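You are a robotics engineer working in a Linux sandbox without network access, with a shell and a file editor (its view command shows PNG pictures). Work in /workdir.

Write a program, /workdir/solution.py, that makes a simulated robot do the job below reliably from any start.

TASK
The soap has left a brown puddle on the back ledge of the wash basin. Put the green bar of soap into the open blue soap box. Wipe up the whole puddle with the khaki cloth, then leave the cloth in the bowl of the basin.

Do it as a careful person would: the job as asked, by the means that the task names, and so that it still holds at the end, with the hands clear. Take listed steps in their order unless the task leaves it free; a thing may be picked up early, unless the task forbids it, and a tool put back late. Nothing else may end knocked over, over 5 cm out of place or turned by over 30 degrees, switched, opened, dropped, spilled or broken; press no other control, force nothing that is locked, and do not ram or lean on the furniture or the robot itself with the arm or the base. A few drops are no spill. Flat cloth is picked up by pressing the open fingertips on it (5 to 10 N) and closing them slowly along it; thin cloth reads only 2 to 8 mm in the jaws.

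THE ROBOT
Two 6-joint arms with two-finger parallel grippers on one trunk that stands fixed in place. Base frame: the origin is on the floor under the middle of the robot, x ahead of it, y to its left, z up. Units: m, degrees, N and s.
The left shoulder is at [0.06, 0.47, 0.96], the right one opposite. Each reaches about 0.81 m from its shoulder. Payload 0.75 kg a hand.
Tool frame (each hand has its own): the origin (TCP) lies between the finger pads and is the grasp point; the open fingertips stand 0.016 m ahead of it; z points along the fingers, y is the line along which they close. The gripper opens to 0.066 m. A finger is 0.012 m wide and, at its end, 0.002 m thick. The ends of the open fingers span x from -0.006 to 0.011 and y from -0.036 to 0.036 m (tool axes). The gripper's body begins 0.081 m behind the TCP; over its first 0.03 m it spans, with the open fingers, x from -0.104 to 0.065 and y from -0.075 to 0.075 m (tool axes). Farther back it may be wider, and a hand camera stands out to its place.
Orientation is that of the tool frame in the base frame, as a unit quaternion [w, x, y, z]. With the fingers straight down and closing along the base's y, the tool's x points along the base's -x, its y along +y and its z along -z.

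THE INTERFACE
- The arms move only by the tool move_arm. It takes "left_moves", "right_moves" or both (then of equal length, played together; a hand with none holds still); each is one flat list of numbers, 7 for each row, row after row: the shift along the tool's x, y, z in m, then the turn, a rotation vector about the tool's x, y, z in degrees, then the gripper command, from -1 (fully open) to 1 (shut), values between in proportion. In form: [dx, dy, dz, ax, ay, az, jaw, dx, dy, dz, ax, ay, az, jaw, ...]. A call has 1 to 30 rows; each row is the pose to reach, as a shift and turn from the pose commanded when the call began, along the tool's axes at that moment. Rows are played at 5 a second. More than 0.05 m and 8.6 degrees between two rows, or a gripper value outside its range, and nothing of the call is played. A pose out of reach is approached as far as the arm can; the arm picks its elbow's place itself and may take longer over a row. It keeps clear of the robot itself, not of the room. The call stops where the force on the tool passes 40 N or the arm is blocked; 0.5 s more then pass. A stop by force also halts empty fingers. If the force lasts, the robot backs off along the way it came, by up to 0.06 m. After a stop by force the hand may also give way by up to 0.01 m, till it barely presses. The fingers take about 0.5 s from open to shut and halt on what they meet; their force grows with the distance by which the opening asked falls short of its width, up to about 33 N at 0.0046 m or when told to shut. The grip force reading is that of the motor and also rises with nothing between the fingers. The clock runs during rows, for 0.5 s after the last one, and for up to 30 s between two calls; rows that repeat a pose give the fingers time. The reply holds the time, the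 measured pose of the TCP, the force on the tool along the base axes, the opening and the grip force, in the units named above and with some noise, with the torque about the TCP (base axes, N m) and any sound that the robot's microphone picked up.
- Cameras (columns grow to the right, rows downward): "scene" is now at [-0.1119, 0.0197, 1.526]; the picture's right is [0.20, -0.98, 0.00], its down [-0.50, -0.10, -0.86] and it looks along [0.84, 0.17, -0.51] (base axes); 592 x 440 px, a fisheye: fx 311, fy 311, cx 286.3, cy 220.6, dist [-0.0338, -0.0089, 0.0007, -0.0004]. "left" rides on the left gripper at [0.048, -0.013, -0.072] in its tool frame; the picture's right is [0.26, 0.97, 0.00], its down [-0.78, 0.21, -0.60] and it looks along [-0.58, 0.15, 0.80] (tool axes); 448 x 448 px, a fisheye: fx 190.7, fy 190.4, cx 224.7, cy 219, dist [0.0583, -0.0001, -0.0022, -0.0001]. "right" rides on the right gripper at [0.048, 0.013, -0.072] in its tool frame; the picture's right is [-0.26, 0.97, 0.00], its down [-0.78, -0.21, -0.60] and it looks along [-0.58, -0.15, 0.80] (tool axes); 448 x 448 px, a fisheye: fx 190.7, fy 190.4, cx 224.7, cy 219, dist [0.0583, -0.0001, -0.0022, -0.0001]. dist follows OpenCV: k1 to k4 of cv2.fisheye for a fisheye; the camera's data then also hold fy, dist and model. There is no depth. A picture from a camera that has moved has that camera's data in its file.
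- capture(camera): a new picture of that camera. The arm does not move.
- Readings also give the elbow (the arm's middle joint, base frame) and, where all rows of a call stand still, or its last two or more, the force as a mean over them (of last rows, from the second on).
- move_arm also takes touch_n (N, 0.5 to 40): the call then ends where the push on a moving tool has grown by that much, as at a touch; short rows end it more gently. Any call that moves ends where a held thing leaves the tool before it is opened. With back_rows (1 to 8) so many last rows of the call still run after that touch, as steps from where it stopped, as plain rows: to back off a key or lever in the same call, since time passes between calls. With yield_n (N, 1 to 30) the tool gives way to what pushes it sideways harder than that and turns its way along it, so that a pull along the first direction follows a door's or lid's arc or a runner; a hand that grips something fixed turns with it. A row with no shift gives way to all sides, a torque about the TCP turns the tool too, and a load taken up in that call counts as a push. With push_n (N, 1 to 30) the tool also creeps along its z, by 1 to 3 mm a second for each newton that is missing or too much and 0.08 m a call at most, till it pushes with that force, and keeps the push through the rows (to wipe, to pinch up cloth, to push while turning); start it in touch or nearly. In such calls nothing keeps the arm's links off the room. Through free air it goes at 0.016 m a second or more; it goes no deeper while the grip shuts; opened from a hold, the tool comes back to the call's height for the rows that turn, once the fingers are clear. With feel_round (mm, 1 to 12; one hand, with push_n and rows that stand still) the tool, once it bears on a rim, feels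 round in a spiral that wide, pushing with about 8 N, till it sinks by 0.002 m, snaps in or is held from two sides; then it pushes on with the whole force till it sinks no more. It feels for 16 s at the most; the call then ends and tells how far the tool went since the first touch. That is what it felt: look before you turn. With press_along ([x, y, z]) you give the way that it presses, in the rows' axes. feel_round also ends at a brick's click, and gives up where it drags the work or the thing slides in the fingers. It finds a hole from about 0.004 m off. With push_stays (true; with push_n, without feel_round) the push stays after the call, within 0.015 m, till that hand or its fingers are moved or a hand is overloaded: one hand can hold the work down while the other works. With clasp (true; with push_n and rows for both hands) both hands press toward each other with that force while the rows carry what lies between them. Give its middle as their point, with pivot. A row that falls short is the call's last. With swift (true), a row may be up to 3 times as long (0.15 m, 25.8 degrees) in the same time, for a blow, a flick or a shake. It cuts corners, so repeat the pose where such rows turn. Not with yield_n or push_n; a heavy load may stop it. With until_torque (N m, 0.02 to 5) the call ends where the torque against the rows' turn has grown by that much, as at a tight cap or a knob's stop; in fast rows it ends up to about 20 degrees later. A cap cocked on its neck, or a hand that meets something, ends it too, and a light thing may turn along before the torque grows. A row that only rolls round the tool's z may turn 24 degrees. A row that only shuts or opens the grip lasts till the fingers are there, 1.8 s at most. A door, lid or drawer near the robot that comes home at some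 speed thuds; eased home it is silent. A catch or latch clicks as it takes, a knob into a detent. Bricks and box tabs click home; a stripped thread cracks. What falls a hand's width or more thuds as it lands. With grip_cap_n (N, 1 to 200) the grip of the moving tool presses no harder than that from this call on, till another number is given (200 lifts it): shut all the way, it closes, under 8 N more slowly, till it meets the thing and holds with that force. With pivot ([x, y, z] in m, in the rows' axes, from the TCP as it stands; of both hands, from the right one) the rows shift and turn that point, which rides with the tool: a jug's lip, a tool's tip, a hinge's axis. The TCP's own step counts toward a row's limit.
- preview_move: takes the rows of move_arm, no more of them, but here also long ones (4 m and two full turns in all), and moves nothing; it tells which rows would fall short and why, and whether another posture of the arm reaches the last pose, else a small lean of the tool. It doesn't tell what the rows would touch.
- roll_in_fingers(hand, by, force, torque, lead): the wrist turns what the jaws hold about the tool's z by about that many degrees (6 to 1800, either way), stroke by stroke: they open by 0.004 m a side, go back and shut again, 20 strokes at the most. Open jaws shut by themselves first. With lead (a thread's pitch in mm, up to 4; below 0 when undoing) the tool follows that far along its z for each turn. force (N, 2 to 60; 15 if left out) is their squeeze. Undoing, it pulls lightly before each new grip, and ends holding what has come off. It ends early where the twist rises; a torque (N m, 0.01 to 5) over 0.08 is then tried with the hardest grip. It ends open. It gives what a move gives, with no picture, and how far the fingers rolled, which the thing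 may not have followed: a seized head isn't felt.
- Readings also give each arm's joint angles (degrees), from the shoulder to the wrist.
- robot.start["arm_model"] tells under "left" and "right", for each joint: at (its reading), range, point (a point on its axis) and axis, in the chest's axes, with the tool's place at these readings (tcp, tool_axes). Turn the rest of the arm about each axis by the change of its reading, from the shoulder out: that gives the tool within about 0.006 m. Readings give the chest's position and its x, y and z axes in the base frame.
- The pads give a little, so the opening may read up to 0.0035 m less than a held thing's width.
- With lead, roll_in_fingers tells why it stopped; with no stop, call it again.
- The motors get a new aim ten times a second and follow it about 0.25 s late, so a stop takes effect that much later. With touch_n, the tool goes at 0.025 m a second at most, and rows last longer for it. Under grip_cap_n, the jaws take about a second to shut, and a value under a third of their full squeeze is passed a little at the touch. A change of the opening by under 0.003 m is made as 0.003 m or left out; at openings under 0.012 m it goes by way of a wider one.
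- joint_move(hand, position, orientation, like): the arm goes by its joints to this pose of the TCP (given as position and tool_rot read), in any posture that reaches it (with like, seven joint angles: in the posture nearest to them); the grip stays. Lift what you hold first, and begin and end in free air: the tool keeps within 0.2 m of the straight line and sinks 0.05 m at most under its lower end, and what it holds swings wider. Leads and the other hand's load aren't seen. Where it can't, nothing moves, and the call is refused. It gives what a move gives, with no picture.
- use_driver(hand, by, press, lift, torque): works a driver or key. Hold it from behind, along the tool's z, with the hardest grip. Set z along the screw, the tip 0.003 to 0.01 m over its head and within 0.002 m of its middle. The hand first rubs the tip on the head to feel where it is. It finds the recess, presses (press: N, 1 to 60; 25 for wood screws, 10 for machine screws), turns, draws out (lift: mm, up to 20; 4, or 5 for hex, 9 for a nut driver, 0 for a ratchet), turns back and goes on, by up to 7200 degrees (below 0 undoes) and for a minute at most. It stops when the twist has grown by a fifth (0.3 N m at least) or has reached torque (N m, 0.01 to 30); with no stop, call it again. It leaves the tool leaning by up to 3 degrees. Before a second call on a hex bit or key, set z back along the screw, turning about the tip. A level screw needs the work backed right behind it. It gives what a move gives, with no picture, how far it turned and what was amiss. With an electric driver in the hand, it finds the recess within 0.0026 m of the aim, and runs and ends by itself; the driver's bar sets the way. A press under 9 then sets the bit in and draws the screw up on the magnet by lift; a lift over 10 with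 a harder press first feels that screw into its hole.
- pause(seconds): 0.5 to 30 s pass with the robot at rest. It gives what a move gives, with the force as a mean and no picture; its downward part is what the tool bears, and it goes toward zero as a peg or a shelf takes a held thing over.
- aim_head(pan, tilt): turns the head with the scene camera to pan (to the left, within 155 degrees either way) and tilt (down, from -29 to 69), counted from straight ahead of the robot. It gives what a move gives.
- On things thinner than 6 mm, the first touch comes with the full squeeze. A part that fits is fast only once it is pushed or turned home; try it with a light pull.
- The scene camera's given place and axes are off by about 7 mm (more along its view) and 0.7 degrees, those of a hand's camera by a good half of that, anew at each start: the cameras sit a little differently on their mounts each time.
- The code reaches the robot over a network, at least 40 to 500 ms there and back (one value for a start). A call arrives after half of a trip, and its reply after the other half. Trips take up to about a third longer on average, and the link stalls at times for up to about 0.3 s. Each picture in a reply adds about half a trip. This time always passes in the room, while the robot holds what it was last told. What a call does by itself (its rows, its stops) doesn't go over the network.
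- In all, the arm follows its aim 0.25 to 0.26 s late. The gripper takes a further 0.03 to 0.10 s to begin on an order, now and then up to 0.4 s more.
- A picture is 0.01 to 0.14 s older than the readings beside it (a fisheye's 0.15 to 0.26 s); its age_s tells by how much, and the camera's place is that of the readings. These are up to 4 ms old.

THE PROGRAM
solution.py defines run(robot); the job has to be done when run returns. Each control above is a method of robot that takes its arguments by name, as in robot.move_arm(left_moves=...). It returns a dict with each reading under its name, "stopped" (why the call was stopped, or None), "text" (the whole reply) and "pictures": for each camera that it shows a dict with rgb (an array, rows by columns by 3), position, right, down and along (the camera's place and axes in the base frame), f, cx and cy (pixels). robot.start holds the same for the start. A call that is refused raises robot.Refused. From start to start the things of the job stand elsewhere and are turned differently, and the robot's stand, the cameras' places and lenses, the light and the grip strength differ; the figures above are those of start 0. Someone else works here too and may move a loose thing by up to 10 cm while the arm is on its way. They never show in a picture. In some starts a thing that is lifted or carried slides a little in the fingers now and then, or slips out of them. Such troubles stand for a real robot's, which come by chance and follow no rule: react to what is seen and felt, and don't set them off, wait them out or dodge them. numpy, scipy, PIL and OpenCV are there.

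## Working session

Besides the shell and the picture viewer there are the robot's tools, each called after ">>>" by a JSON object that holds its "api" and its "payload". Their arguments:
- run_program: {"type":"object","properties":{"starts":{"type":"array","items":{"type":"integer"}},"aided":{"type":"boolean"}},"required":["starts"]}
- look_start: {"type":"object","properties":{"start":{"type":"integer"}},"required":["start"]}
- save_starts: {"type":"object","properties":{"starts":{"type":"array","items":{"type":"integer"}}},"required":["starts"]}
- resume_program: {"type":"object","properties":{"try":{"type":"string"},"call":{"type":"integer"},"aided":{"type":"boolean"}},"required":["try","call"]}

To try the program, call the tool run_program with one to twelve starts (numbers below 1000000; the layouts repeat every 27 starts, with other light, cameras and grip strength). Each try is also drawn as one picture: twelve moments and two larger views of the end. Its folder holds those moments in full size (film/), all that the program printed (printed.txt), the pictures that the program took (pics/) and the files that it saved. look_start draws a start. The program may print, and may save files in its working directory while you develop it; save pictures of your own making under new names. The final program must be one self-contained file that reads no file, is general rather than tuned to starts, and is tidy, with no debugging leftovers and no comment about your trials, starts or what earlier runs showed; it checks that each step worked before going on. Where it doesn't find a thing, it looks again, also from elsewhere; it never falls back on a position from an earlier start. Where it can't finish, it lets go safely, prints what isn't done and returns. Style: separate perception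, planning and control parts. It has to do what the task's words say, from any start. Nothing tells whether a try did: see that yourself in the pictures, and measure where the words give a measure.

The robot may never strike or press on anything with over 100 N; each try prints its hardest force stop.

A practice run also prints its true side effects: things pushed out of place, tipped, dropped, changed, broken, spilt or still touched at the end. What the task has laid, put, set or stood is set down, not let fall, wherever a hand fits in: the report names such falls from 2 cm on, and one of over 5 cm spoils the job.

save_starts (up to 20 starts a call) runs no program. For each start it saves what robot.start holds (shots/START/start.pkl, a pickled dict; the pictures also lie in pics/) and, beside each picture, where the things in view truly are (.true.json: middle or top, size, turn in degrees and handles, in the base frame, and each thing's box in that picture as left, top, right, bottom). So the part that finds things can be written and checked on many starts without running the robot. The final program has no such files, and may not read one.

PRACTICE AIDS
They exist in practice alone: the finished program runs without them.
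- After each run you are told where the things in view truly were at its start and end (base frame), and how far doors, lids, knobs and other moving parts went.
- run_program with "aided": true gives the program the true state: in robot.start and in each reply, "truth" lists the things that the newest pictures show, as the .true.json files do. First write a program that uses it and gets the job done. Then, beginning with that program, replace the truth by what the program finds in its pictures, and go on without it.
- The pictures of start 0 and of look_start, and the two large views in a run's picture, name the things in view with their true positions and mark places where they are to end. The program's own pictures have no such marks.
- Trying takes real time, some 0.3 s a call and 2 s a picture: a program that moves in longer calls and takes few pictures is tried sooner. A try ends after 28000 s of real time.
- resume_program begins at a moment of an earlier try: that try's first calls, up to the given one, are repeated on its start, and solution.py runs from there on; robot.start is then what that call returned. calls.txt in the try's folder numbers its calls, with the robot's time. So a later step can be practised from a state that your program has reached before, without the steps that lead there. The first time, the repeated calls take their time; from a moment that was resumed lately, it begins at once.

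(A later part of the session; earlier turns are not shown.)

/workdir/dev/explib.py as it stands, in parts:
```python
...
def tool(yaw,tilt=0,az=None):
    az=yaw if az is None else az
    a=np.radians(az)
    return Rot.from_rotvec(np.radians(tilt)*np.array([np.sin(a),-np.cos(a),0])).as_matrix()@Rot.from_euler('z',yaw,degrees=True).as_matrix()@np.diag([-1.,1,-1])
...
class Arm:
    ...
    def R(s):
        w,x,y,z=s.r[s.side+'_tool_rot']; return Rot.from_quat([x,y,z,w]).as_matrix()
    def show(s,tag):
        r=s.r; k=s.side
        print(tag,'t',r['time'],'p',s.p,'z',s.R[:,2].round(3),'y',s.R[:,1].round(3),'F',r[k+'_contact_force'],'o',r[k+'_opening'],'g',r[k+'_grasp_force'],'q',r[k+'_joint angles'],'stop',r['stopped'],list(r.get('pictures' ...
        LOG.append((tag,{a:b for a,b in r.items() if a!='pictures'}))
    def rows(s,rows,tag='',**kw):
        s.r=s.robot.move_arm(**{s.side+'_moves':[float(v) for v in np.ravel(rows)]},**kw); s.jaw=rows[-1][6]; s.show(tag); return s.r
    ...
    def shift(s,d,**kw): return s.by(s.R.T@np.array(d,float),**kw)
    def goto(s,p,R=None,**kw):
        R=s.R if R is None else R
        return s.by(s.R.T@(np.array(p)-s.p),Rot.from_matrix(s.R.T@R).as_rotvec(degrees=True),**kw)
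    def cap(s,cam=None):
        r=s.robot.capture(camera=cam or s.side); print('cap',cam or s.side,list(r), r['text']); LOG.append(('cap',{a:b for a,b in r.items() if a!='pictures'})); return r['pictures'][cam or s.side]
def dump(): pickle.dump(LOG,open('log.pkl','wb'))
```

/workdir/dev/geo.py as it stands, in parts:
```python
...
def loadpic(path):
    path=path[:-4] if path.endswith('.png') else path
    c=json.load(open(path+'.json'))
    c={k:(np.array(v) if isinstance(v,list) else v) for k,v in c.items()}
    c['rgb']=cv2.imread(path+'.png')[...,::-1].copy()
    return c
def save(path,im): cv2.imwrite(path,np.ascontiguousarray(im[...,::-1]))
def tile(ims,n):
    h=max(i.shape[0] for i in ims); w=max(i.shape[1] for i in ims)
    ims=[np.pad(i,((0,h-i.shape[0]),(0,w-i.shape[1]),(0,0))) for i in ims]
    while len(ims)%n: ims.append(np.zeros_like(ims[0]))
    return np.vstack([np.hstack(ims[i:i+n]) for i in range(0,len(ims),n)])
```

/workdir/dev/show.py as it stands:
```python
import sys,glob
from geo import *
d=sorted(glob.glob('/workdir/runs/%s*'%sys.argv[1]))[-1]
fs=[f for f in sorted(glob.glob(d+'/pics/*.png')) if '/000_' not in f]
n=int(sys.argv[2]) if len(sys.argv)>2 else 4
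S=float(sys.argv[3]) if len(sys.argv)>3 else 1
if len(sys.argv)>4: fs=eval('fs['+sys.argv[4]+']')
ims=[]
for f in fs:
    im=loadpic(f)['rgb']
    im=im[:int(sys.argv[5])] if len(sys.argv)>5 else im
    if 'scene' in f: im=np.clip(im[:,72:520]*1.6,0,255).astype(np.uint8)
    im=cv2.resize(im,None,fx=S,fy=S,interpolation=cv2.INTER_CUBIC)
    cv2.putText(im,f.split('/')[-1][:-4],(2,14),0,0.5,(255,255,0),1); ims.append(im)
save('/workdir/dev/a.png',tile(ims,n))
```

View /workdir/dev/a.png

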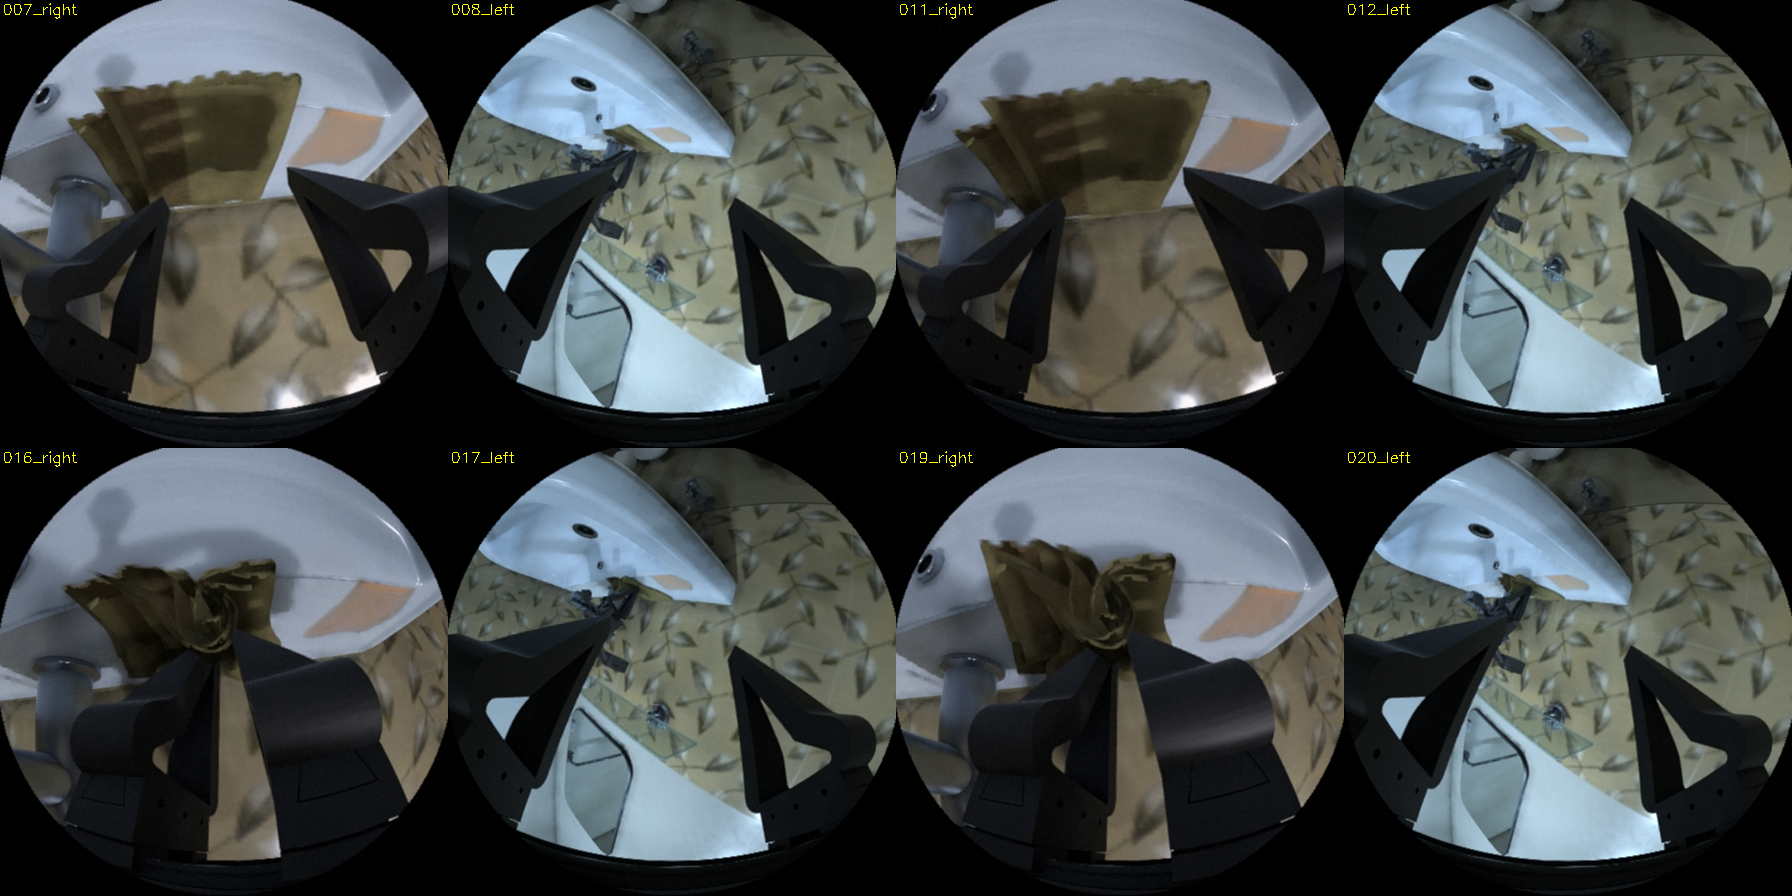

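```bash
cd /workdir/dev; sed -i "s/print('cap',cam or s.side,list(r), r\['text'\]); //" explib.py; sed -i "s/'stop',r\['stopped'\],list(r.get('pictures',{})))/'stop',(r['stopped'] or '')[:90])/" explib.py
cat >> explib.py <<'E'
def cloth(r):
    for o in r.get('truth',[]):
        if 'cloth' in o['name'] or 'pud' in o['name'] or 'spill' in o['name']: print('   ',{k:v for k,v in o.items() if k not in('box','own_corners','name')})
E
cat > e3.py <<'E'
def run(robot):
    L=Arm(robot,'left'); R=Arm(robot,'right',1)
    L.r=R.r=robot.pause(seconds=0.5)
    print(robot.preview_move(right_moves=[0,0,0,0,0,0,1])['text'])
    print(robot.preview_move(right_moves=[0,0,0.3,0,0,0,1]))
    L.goto([0.58,0.0,0.95],tool(-50,55),tag='L watch')
    R.shift([0,0,0.03],step=0.01,tag='lift')
    R.cap(); L.cap(); cloth(R.r)
    R.goto([0.652,-0.165,0.895],tool(20,36),step=0.01,tag='over')
    R.cap(); L.cap(); cloth(R.r)
    R.shift([0,0,-0.03],step=0.01,tag='down')
    dn=list(R.R.T@[0,0,-1])
    R.rows([[0,0,0,0,0,0,1]]*8,tag='press',push_n=6,press_along=dn)
    R.cap(); L.cap(); cloth(R.r)
    dn=list(R.R.T@[0,0,-1])
    R.shift([0,0.06,0],step=0.008,tag='wipe',push_n=6,press_along=dn)
    R.cap(); L.cap(); cloth(R.r)
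    dn=list(R.R.T@[0,0,-1])
    R.shift([0,-0.12,0],step=0.008,tag='wipe back',push_n=6,press_along=dn)
    R.cap(); L.cap(); cloth(R.r)
    R.shift([0,0,0.07],step=0.01,tag='lift')
    R.cap(); L.cap(); cloth(R.r)
    dump()
E
cat explib.py e3.py > ../solution.py
```

```text
(no output)
```

>>> {"api": "resume_program", "payload": {"try": "005_start2", "call": 17, "aided": true}}

```text
start 2: the program ran to its end; ended at 56 s after 23 calls; force stops 0; side effects: rag is still touched; picture: runs/006_start2/film.png
truly, at the start (base frame, m): bar of soap middle [0.382, 0.085, 0.701], turned 118.0 degrees; blue soap box top [0.528, 0.125, 0.694], turned -89.0 degrees; khaki wiping cloth middle [0.671, -0.247, 0.854], its own corners [[0.607, -0.287, 0.854], [0.62, -0.31, 0.852], [0.625, -0.304, 0.858], [0.613, -0.285, 0.853]], 28% lying open; wash basin top [0.505, -0.347, 0.766], turned -90.0 degrees; basin tap lever middle [0.686, -0.347, 0.978], turned to 0.0 degrees (shut 0.0, open 90.0); soap box lid middle [0.68, -0.45, 1.122], turned -90.0 degrees; storage box lid middle [0.459, 0.096, 0.685], turned -79.0 degrees; soap box middle [0.527, 0.125, 0.701], turned -89.0 degrees; storage box middle [0.459, 0.096, 0.622], turned -79.0 degrees; clothes peg middle [0.416, 0.061, 0.569], turned 11.0 degrees; clothes peg middle [0.424, 0.038, 0.569], turned 9.0 degrees; peg jaw middle [0.427, 0.044, 0.569], turned to -0.0 degrees (shut 0.0, open 14.0); peg jaw middle [0.42, 0.092, 0.569], turned to -0.0 degrees (shut 0.0, open 14.0); clothes peg middle [0.409, 0.109, 0.569], turned 15.0 degrees; peg jaw middle [0.412, 0.115, 0.569], turned to -0.0 degrees (shut 0.0, open 14.0); clothes peg middle [0.402, 0.132, 0.569], turned 8.0 degrees
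truly, at the end (base frame, m): bar of soap middle [0.382, 0.085, 0.701], turned 118.0 degrees; blue soap box top [0.528, 0.125, 0.694], turned -89.0 degrees; khaki wiping cloth middle [0.665, -0.226, 0.871], its own corners [[0.606, -0.268, 0.88], [0.593, -0.236, 0.843], [0.601, -0.228, 0.86], [0.607, -0.255, 0.868]], 15% lying open; wash basin top [0.505, -0.347, 0.766], turned -90.0 degrees; basin tap lever middle [0.686, -0.347, 0.978], turned to 0.0 degrees (shut 0.0, open 90.0); soap box middle [0.527, 0.125, 0.701], turned -89.0 degrees; storage box lid middle [0.459, 0.096, 0.685], turned -79.0 degrees; soap box lid middle [0.68, -0.45, 1.122], turned -90.0 degrees; angle valve lever middle [0.676, -0.2, 0.566], turned to 90.0 degrees (shut 0.0, open 90.0); storage box middle [0.459, 0.096, 0.622], turned -79.0 degrees
truly, parts that move: basin tap lever turns from 0 (shut) to 90 (open) degrees: 0 at the start, 0 to 0 on the way, 0 at the end; peg jaw turns from 0 (shut) to 14 (open) degrees: -0 at the start, -0 to -0 on the way, -0 at the end; peg jaw turns from 0 (shut) to 14 (open) degrees: -0 at the start, -0 to -0 on the way, -0 at the end; peg jaw turns from 0 (shut) to 14 (open) degrees: -0 at the start, -0 to -0 on the way, -0 at the end; peg jaw turns from 0 (shut) to 14 (open) degrees: -0 at the start, -0 to -0 on the way, -0 at the end; peg jaw turns from 0 (shut) to 14 (open) degrees: -0 at the start, -0 to -0 on the way, -0 at the end; angle valve lever turns from 0 (shut) to 90 (open) degrees: 90 at the start, 90 to 90 on the way, 90 at the end
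tre': [0.661, -0.245, 0.868], 'corners': [[0.72, -0.202, 0.856], [0.613, -0.227, 0.863], [0.592, -0.265, 0.841], [0.696, -0.313, 0.853]], 'top_z': 0.905, 'lies_open': 0.18}
    {'centre': [0.497, 0.126, 0.569], 'size': [0.072, 0.009, 0.01], 'yaw': 12.0, 'tilt': 2, 'foot_top_z': [0.564, 0.575]}
    {'centre': [0.424, 0.038, 0.569], 'size': [0.072, 0.009, 0.01], 'yaw': 9.0, 'tilt': 2, 'foot_top_z': [0.564, 0.575]}
    {'centre': [0.498, 0.151, 0.569], 'size': [0.072, 0.009, 0.01], 'yaw': 14.0, 'tilt': 2, 'foot_top_z': [0.564, 0.575]}
over t 38.6 p [ 0.6525 -0.1655  0.9226] z [ 0.573  0.208 -0.793] y [-0.339  0.941  0.001] F [-24.4, -13.7, -1.1] o 0.005 g 33.0 q [28.8, 43.8, 0.0, 56.7, -8.0, 42.6, 13.1] stop 
    {'centre': [0.664, -0.167, 0.894], 'corners': [[0.704, -0.215, 0.852], [0.721, -0.123, 0.893], [0.598, -0.18, 0.857], [0.603, -0.205, 0.902]], 'top_z': 0.93, 'lies_open': 0.14}
down t 41.0 p [ 0.6559 -0.1635  0.9009] z [ 0.585  0.215 -0.782] y [-0.344  0.939  0.001] F [6.3, 4.1, 6.5] o 0.005 g 32.6 q [28.8, 45.4, 0.0, 58.3, -8.8, 38.5, 13.7] stop 
press t 43.4 p [ 0.6568 -0.1633  0.8801] z [ 0.59   0.215 -0.778] y [-0.342  0.94   0.   ] F [6.9, 3.9, 6.9] o 0.005 g 32.9 q [28.8, 46.8, 0.0, 60.0, -9.6, 35.1, 14.7] stop 
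    {'centre': [0.669, -0.163, 0.862], 'corners': [[0.702, -0.219, 0.853], [0.729, -0.123, 0.861], [0.607, -0.152, 0.852], [0.611, -0.207, 0.861]], 'top_z': 0.887, 'lies_open': 0.16}
wipe t 46.7 p [ 0.6634 -0.1112  0.8728] z [ 0.61   0.216 -0.762] y [-0.335  0.942 -0.001] F [-22.0, -18.9, 9.4] o 0.005 g 32.7 q [33.2, 55.5, 0.0, 45.1, -13.6, 40.6, 20.7] stop 
    {'centre': [0.674, -0.115, 0.86], 'corners': [[0.741, -0.082, 0.857], [0.627, -0.09, 0.858], [0.603, -0.127, 0.853], [0.695, -0.177, 0.853]], 'top_z': 0.881, 'lies_open': 0.17}
wipe back t 51.4 p [ 0.6584 -0.2102  0.8727] z [ 0.605  0.238 -0.76 ] y [-0.356  0.935  0.009] F [19.3, 13.3, 10.7] o 0.005 g 33.2 q [24.0, 42.4, 0.0, 70.5, -3.7, 26.5, 6.0] stop 
    {'centre': [0.67, -0.211, 0.859], 'corners': [[0.71, -0.26, 0.852], [0.734, -0.175, 0.858], [0.622, -0.188, 0.86], [0.623, -0.262, 0.86]], 'top_z': 0.881, 'lies_open': 0.17}
lift t 54.6 p [ 0.6542 -0.224   0.8957] z [ 0.55   0.2   -0.811] y [-0.345  0.939 -0.002] F [-3.3, -1.4, -9.3] o 0.005 g 33.0 q [23.0, 40.7, 0.0, 67.0, -2.8, 36.6, 4.5] stop 
    {'centre': [0.665, -0.226, 0.87], 'corners': [[0.706, -0.27, 0.852], [0.726, -0.191, 0.859], [0.599, -0.225, 0.855], [0.606, -0.268, 0.879]], 'top_z': 0.905, 'lies_open': 0.15}
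```

```bash
cd /workdir/dev; sed -i "s/if 'cloth' in o\['name'\] or/if 'khaki' in o['name'] or/" explib.py; python3 show.py 006 4 1 : 300; grep -v '^cap\|^    ' ../runs/006_start2/printed.txt | cut -c1-600 | head -8
```

```text
every row is in reach
{'stopped': None, 'text': 'right hand would fall short: row 1 (row 1: joint 2 at its end (1 is at the shoulder); short by 0.176 m and 0.0 degrees; no clear posture reaches the last pose from here)', 'right hand would fall short': 'row 1 (row 1: joint 2 at its end (1 is at the shoulder); short by 0.176 m and 0.0 degrees; no clear posture reaches the last pose from here)', 'truth': [{'name': 'bar of soap', 'centre': [0.382, 0.085, 0.701], 'size': [0.081, 0.049, 0.026], 'yaw': 118.0, 'tilt': 0, 'foot_top_z': [0.688, 0.714]}, {'name': 'blue soap box', 'top': [0.528, 0.125, 0.694], 'size': [0.104, 
L watch t 33.8 p [0.5774 0.0005 0.9534] z [ 0.533 -0.626 -0.569] y [0.764 0.646 0.006] F [-21.7, 15.5, -1.9] o 0.0661 g 0.0 q [39.9, 42.3, 0.0, 62.2, 21.5, 22.1, -26.0] stop 
lift t 35.2 p [ 0.652  -0.2383  0.894 ] z [ 0.495  0.128 -0.859] y [-0.255  0.967 -0.002] F [-4.6, -2.7, -8.8] o 0.005 g 32.4 q [22.7, 42.0, 0.0, 63.0, -5.9, 44.8, 11.0] stop 
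over t 38.6 p [ 0.6525 -0.1655  0.9226] z [ 0.573  0.208 -0.793] y [-0.339  0.941  0.001] F [-24.4, -13.7, -1.1] o 0.005 g 33.0 q [28.8, 43.8, 0.0, 56.7, -8.0, 42.6, 13.1] stop 
down t 41.0 p [ 0.6559 -0.1635  0.9009] z [ 0.585  0.215 -0.782] y [-0.344  0.939  0.001] F [6.3, 4.1, 6.5] o 0.005 g 32.6 q [28.8, 45.4, 0.0, 58.3, -8.8, 38.5, 13.7] stop 
press t 43.4 p [ 0.6568 -0.1633  0.8801] z [ 0.59   0.215 -0.778] y [-0.342  0.94   0.   ] F [6.9, 3.9, 6.9] o 0.005 g 32.9 q [28.8, 46.8, 0.0, 60.0, -9.6, 35.1, 14.7] stop 
wipe t 46.7 p [ 0.6634 -0.1112  0.8728] z [ 0.61   0.216 -0.762] y [-0.335  0.942 -0.001] F [-22.0, -18.9, 9.4] o 0.005 g 32.7 q [33.2, 55.5, 0.0, 45.1, -13.6, 40.6, 20.7] stop 
```

View /workdir/dev/a.png

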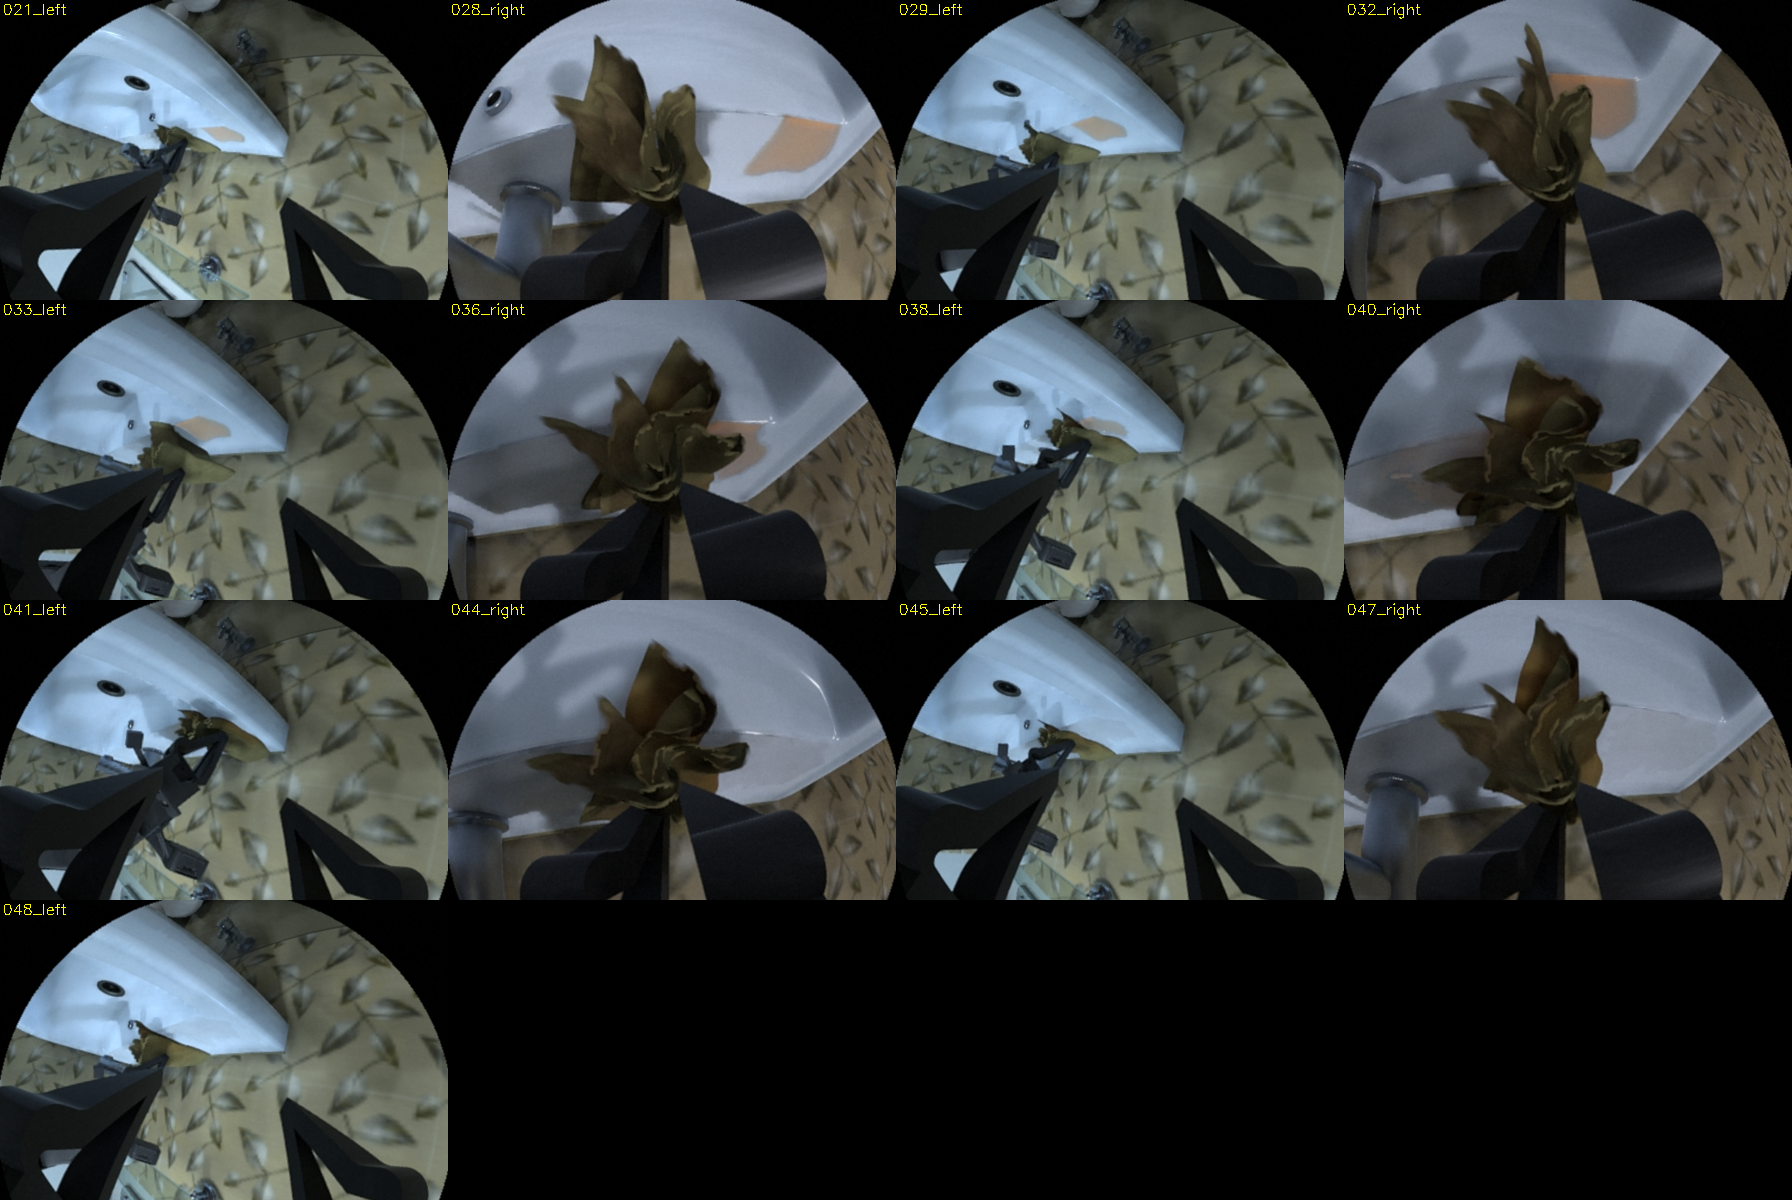

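```bash
cd /workdir/dev; cat > tint.py <<'E'
from geo import *
import sys
def tint(rgb,s=1.5):
    f=cv2.GaussianBlur(rgb.astype(np.float32),(0,0),s)+2
    return np.log(f[...,0]/f[...,2])
def vis(rgb,span=0.15):
    t=tint(rgb); g=rgb.mean(-1)
    ref=np.median(t[g>np.percentile(g,80)])
    v=np.clip((t-ref)/span*128+100,0,255).astype(np.uint8)
    return cv2.applyColorMap(v,cv2.COLORMAP_JET)[...,::-1]
if __name__=='__main__':
    ims=[]
    for f in sys.argv[1:]:
        c=loadpic(f); im=c['rgb'][:300]
        ims.append(cv2.resize(np.vstack([im,vis(im)]),None,fx=1.3,fy=1.3))
    save('a.png',tile(ims,3))
E
python3 tint.py ../runs/006_start2/pics/{028_right,047_right,048_left}
```

```text
(no output)
```

View /workdir/dev/a.png

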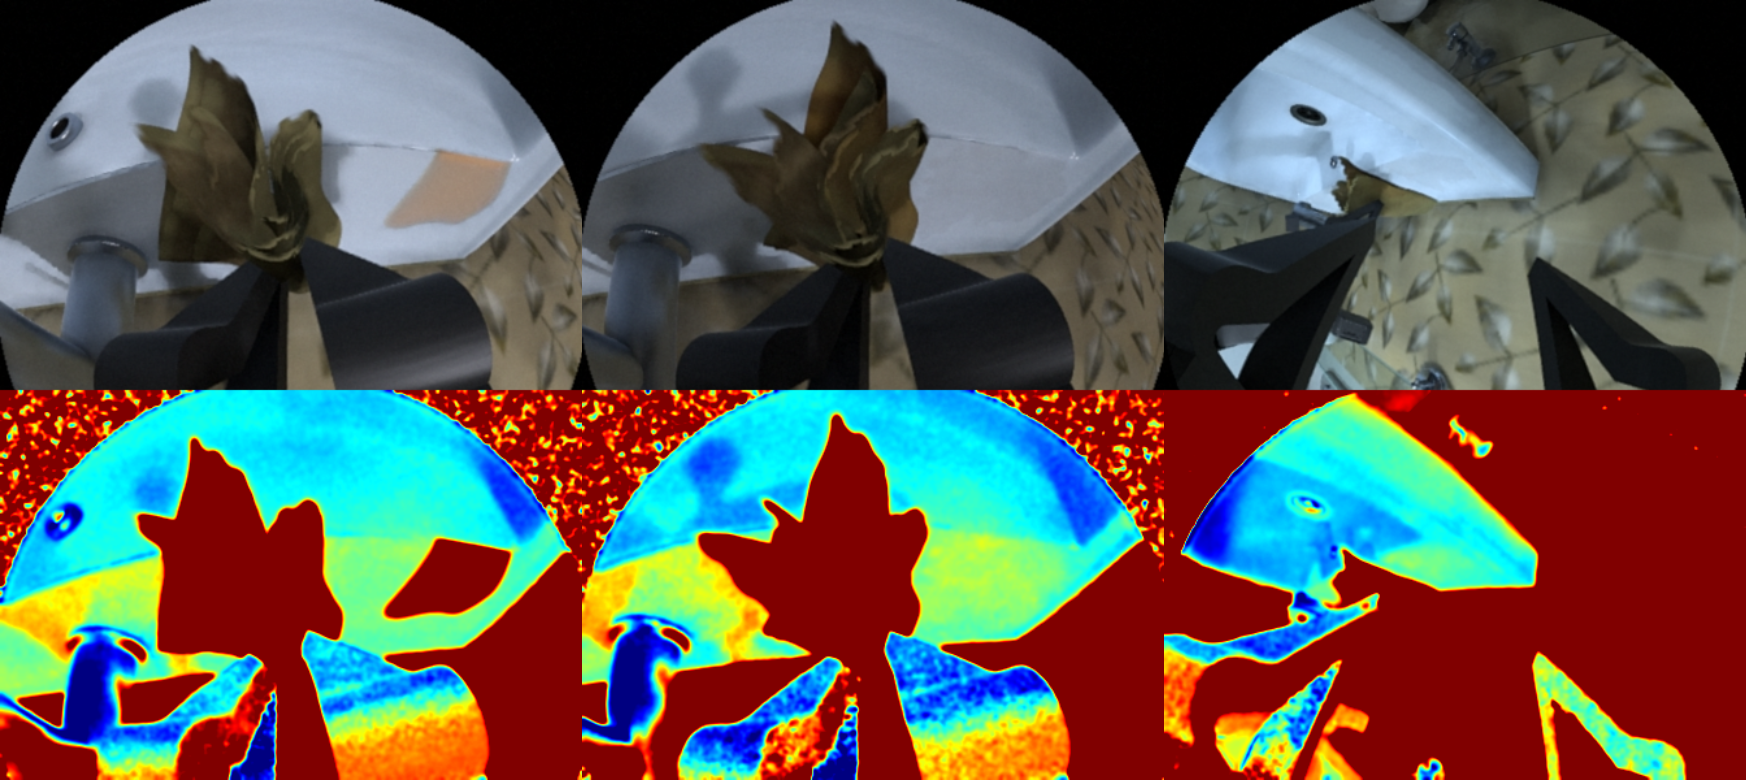

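```bash
cd /workdir/dev; tail -3 ../runs/006_start2/calls.txt; cat > e4.py <<'E'
def run(robot):
    L=Arm(robot,'left'); R=Arm(robot,'right',1)
    L.r=R.r=robot.pause(seconds=0.5)
    L.goto([0.45,0.15,1.0],tool(-40,20),tag='L away')
    p0=R.p; R0=R.R
    for k in range(2):
        R.shift([0,0.02,-0.03],step=0.01,tag='down')
        dn=list(R.R.T@[0,0,-1])
        R.rows([[0,0,0,0,0,0,1]]*4,tag='press',push_n=5,press_along=dn)
        for j in range(1+k):
            R.shift([0,0.11,0],step=0.01,tag='wipe',push_n=5,press_along=dn)
            R.shift([0,-0.11,0],step=0.01,tag='wipe back',push_n=5,press_along=dn)
        R.shift([0,0,0.06],step=0.01,tag='lift')
        R.goto(p0,R0,tag='back')
        R.cap(); cloth(R.r)
    R.shift([0,0,0.05],step=0.01,tag='lift')
    R.goto([0.52,-0.27,0.93],tool(30,15),step=0.02,tag='over bowl')
    R.cap(); R.cap('scene'); cloth(R.r)
    R.goto([0.495,-0.32,0.82],tool(40,8),step=0.02,tag='in bowl')
    R.cap(); R.cap('scene'); cloth(R.r)
    dn=list(R.R.T@[0,0,-1])
    R.rows([[0,0,0,0,0,0,1]]*12,tag='press',push_n=2,press_along=dn)
    R.cap(); cloth(R.r)
    R.rows([[0,0,0,0,0,0,j] for j in (0.5,0,-0.5,-0.5)],tag='open')
    R.goto([0.47,-0.32,0.95],tool(40,8),step=0.02,tag='up')
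    R.cap(); R.cap('scene'); cloth(R.r)
    dump()
E
cat explib.py e4.py > ../solution.py
```

```text
38 54.6 s move_arm
39 54.9 s capture
40 55.4 s capture
```

>>> {"api": "resume_program", "payload": {"try": "006_start2", "call": 40, "aided": true}}

```text
start 2: the program ran to its end; ended at 110 s after 31 calls; force stops 0; side effects: none; picture: runs/007_start2/film.png
truly, at the start (base frame, m): bar of soap middle [0.382, 0.085, 0.701], turned 118.0 degrees; blue soap box top [0.528, 0.125, 0.694], turned -89.0 degrees; khaki wiping cloth middle [0.671, -0.247, 0.854], its own corners [[0.607, -0.287, 0.854], [0.62, -0.31, 0.852], [0.625, -0.304, 0.858], [0.613, -0.285, 0.853]], 28% lying open; wash basin top [0.505, -0.347, 0.766], turned -90.0 degrees; basin tap lever middle [0.686, -0.347, 0.978], turned to 0.0 degrees (shut 0.0, open 90.0); soap box lid middle [0.68, -0.45, 1.122], turned -90.0 degrees; storage box lid middle [0.459, 0.096, 0.685], turned -79.0 degrees; soap box middle [0.527, 0.125, 0.701], turned -89.0 degrees; storage box middle [0.459, 0.096, 0.622], turned -79.0 degrees; clothes peg middle [0.416, 0.061, 0.569], turned 11.0 degrees; clothes peg middle [0.424, 0.038, 0.569], turned 9.0 degrees; peg jaw middle [0.427, 0.044, 0.569], turned to -0.0 degrees (shut 0.0, open 14.0); peg jaw middle [0.42, 0.092, 0.569], turned to -0.0 degrees (shut 0.0, open 14.0); clothes peg middle [0.409, 0.109, 0.569], turned 15.0 degrees; peg jaw middle [0.412, 0.115, 0.569], turned to -0.0 degrees (shut 0.0, open 14.0); clothes peg middle [0.402, 0.132, 0.569], turned 8.0 degrees
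truly, at the end (base frame, m): bar of soap middle [0.382, 0.085, 0.701], turned 118.0 degrees; blue soap box top [0.528, 0.125, 0.694], turned -89.0 degrees; khaki wiping cloth middle [0.494, -0.332, 0.776], its own corners [[0.456, -0.408, 0.775], [0.428, -0.359, 0.785], [0.43, -0.348, 0.785], [0.469, -0.405, 0.771]], 20% lying open; wash basin top [0.505, -0.347, 0.766], turned -90.0 degrees; basin tap lever middle [0.686, -0.347, 0.978], turned to 0.0 degrees (shut 0.0, open 90.0); soap box middle [0.527, 0.125, 0.701], turned -89.0 degrees; storage box lid middle [0.459, 0.096, 0.685], turned -79.0 degrees; soap box lid middle [0.68, -0.45, 1.122], turned -90.0 degrees; storage box middle [0.459, 0.096, 0.622], turned -79.0 degrees; angle valve lever middle [0.676, -0.2, 0.566], turned to 90.0 degrees (shut 0.0, open 90.0)
truly, parts that move: basin tap lever turns from 0 (shut) to 90 (open) degrees: 0 at the start, 0 to 0 on the way, 0 at the end; peg jaw turns from 0 (shut) to 14 (open) degrees: -0 at the start, -0 to -0 on the way, -0 at the end; peg jaw turns from 0 (shut) to 14 (open) degrees: -0 at the start, -0 to -0 on the way, -0 at the end; peg jaw turns from 0 (shut) to 14 (open) degrees: -0 at the start, -0 to -0 on the way, -0 at the end; angle valve lever turns from 0 (shut) to 90 (open) degrees: 90 at the start, 90 to 90 on the way, 90 at the end
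wipe back t 88.2 p [ 0.6662 -0.1899  0.8712] z [ 0.604  0.238 -0.761] y [-0.356  0.935  0.01 ] F [20.2, 14.0, 10.2] o 0.005 g 32.2 q [25.6, 45.8, 0.0, 64.3, -5.4, 29.7, 8.7] stop 
lift t 90.2 p [ 0.6601 -0.2033  0.8863] z [ 0.55   0.202 -0.811] y [-0.344  0.939  0.001] F [-4.7, -1.6, -9.1] o 0.005 g 33.6 q [24.8, 44.4, 0.0, 62.0, -4.4, 38.0, 7.2] stop 
back t 91.2 p [ 0.6577 -0.2188  0.9038] z [ 0.556  0.205 -0.805] y [-0.345  0.939  0.001] F [25.9, 13.0, -1.2] o 0.005 g 33.7 q [23.4, 41.0, 0.0, 65.0, -3.0, 37.7, 5.0] stop 
    {'centre': [0.673, -0.218, 0.877], 'corners': [[0.741, -0.214, 0.852], [0.723, -0.171, 0.875], [0.618, -0.209, 0.867], [0.613, -0.267, 0.889]], 'top_z': 0.912, 'lies_open': 0.16}
lift t 93.5 p [ 0.6529 -0.2219  0.94  ] z [ 0.537  0.198 -0.82 ] y [-0.345  0.939  0.001] F [-13.3, -4.7, -15.7] o 0.005 g 32.7 q [23.3, 38.5, 0.0, 61.8, -2.4, 44.9, 4.2] stop 
over bowl t 95.9 p [ 0.5285 -0.269   0.9433] z [ 0.268  0.14  -0.953] y [-0.494  0.87  -0.01 ] F [18.5, 8.1, -0.3] o 0.0049 g 33.3 q [22.6, 20.7, 0.0, 85.8, 1.9, 55.9, -8.0] stop 
    {'centre': [0.531, -0.27, 0.911], 'corners': [[0.591, -0.25, 0.897], [0.576, -0.226, 0.886], [0.464, -0.307, 0.893], [0.481, -0.319, 0.945]], 'top_z': 0.963, 'lies_open': 0.12}
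in bowl t 99.1 p [ 0.4967 -0.3182  0.8372] z [ 0.13   0.102 -0.986] y [-0.642  0.766 -0.005] F [5.8, 2.2, 6.0] o 0.0049 g 32.6 q [17.8, 25.8, 0.0, 98.6, 4.5, 46.8, -25.0] stop 
    {'centre': [0.496, -0.32, 0.806], 'corners': [[0.549, -0.292, 0.782], [0.529, -0.269, 0.773], [0.446, -0.331, 0.819], [0.45, -0.379, 0.794]], 'top_z': 0.861, 'lies_open': 0.12}
press t 103.2 p [ 0.4969 -0.3187  0.8209] z [ 0.126  0.101 -0.987] y [-0.646  0.763 -0.004] F [5.0, 2.7, 6.3] o 0.0049 g 32.7 q [17.7, 27.7, 0.0, 99.2, 4.7, 44.6, -25.8] stop 
    {'centre': [0.496, -0.32, 0.792], 'corners': [[0.549, -0.297, 0.767], [0.532, -0.265, 0.769], [0.432, -0.363, 0.782], [0.462, -0.376, 0.831]], 'top_z': 0.845, 'lies_open': 0.13}
open t 106.4 p [ 0.4969 -0.3187  0.8209] z [ 0.126  0.101 -0.987] y [-0.644  0.765 -0.004] F [-4.7, -1.5, 0.4] o 0.0499 g 0.1 q [17.7, 27.7, 0.0, 99.2, 4.8, 44.5, -25.6] stop 
up t 108.6 p [ 0.4649 -0.3259  0.9308] z [ 0.077  0.081 -0.994] y [-0.648  0.762  0.012] F [-2.8, -1.5, -9.9] o 0.0499 g 0.1 q [18.2, 14.0, 0.0, 97.0, 3.3, 63.5, -23.5] stop 
    {'centre': [0.494, -0.332, 0.776], 'corners': [[0.561, -0.367, 0.765], [0.538, -0.275, 0.776], [0.426, -0.343, 0.791], [0.456, -0.408, 0.775]], 'top_z': 0.801, 'lies_open': 0.2}
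```

```bash
cd /workdir/dev; ls ../runs/007_start2/pics | grep png; grep -v '^cap\|^    ' ../runs/007_start2/printed.txt | cut -c1-200 | head -16; python3 show.py 007 4 1; cp a.png b.png; python3 - <<'E'
import glob,subprocess
fs=sorted(glob.glob('../runs/007_start2/pics/*right.png'))
fs=[f for f in fs if '000_' not in f]
print(fs)
subprocess.run(['python3','tint.py','../runs/006_start2/pics/047_right']+fs[:2])
E
```

```text
050_left.png
062_right.png
074_right.png
078_right.png
079_scene.png
081_right.png
082_scene.png
084_right.png
088_right.png
089_scene.png
L away t 59.0 p [0.4549 0.1472 0.9889] z [ 0.25  -0.218 -0.943] y [ 0.648  0.761 -0.004] F [14.7, -13.0, 0.9] o 0.0661 g 0.0 q [39.0, 17.8, 0.0, 81.9, 0.8, 61.1, -1.7] stop 
down t 60.7 p [ 0.6561 -0.2049  0.8938] z [ 0.575  0.209 -0.791] y [-0.341  0.94   0.   ] F [-21.1, -10.8, 1.5] o 0.005 g 33.0 q [24.9, 42.1, 0.0, 65.5, -5.1, 35.0, 8.0] stop 
press t 62.3 p [ 0.6589 -0.203   0.8865] z [ 0.58   0.214 -0.786] y [-0.345  0.939  0.002] F [-6.0, -3.3, 4.0] o 0.005 g 33.1 q [24.9, 43.0, 0.0, 65.5, -5.4, 33.5, 8.3] stop 
wipe t 65.3 p [ 0.6676 -0.098   0.8713] z [ 0.609  0.216 -0.763] y [-0.337  0.941 -0.002] F [-23.3, -19.8, 8.1] o 0.005 g 33.2 q [34.1, 59.7, 0.0, 37.3, -13.2, 44.4, 20.4] stop 
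wipe back t 68.3 p [ 0.663  -0.1888  0.8713] z [ 0.604  0.236 -0.761] y [-0.355  0.935  0.008] F [19.8, 14.0, 10.7] o 0.005 g 33.2 q [25.9, 45.4, 0.0, 65.2, -6.0, 29.3, 9.4] stop 
lift t 70.4 p [ 0.6575 -0.2009  0.8863] z [ 0.55   0.199 -0.811] y [-0.346  0.938 -0.004] F [-4.5, -0.9, -8.6] o 0.005 g 32.9 q [25.2, 44.1, 0.0, 62.5, -5.0, 37.9, 7.8] stop 
back t 71.6 p [ 0.6578 -0.2223  0.9014] z [ 0.556  0.205 -0.806] y [-0.346  0.938  0.   ] F [27.3, 12.5, -1.3] o 0.005 g 33.3 q [23.0, 40.9, 0.0, 65.6, -2.7, 37.4, 4.4] stop 
down t 73.7 p [ 0.6576 -0.2064  0.8926] z [ 0.574  0.212 -0.791] y [-0.343  0.939  0.004] F [-21.5, -11.1, 0.5] o 0.005 g 32.7 q [24.6, 42.2, 0.0, 65.5, -4.6, 34.7, 7.6] stop 
press t 75.4 p [ 0.6609 -0.204   0.8858] z [ 0.583  0.215 -0.783] y [-0.341  0.94   0.004] F [-0.4, 0.0, 4.8] o 0.005 g 32.8 q [24.7, 43.2, 0.0, 65.3, -5.0, 33.2, 8.0] stop 
wipe t 78.7 p [ 0.6694 -0.0995  0.8711] z [ 0.611  0.22  -0.76 ] y [-0.337  0.942  0.002] F [-23.6, -19.5, 8.0] o 0.005 g 33.0 q [33.8, 59.7, 0.0, 37.3, -13.0, 44.1, 20.3] stop 
wipe back t 81.8 p [ 0.6641 -0.1909  0.8712] z [ 0.604  0.237 -0.761] y [-0.354  0.935  0.01 ] F [20.6, 13.7, 10.1] o 0.005 g 32.8 q [25.6, 45.3, 0.0, 65.3, -5.6, 29.1, 9.0] stop 
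wipe t 85.0 p [ 0.672  -0.1     0.8712] z [ 0.612  0.222 -0.759] y [-0.337  0.941  0.003] F [-22.7, -18.9, 9.8] o 0.005 g 33.0 q [33.6, 60.4, 0.0, 36.1, -12.9, 44.4, 20.0] stop 
wipe back t 88.2 p [ 0.6662 -0.1899  0.8712] z [ 0.604  0.238 -0.761] y [-0.356  0.935  0.01 ] F [20.2, 14.0, 10.2] o 0.005 g 32.2 q [25.6, 45.8, 0.0, 64.3, -5.4, 29.7, 8.7] stop 
lift t 90.2 p [ 0.6601 -0.2033  0.8863] z [ 0.55   0.202 -0.811] y [-0.344  0.939  0.001] F [-4.7, -1.6, -9.1] o 0.005 g 33.6 q [24.8, 44.4, 0.0, 62.0, -4.4, 38.0, 7.2] stop 
back t 91.2 p [ 0.6577 -0.2188  0.9038] z [ 0.556  0.205 -0.805] y [-0.345  0.939  0.001] F [25.9, 13.0, -1.2] o 0.005 g 33.7 q [23.4, 41.0, 0.0, 65.0, -3.0, 37.7, 5.0] stop 
lift t 93.5 p [ 0.6529 -0.2219  0.94  ] z [ 0.537  0.198 -0.82 ] y [-0.345  0.939  0.001] F [-13.3, -4.7, -15.7] o 0.005 g 32.7 q [23.3, 38.5, 0.0, 61.8, -2.4, 44.9, 4.2] stop 
['../runs/007_start2/pics/062_right.png', '../runs/007_start2/pics/074_right.png', '../runs/007_start2/pics/078_right.png', '../runs/007_start2/pics/081_right.png', '../runs/007_start2/pics/084_right.png', '../runs/007_start2/pics/088_right.png']
```

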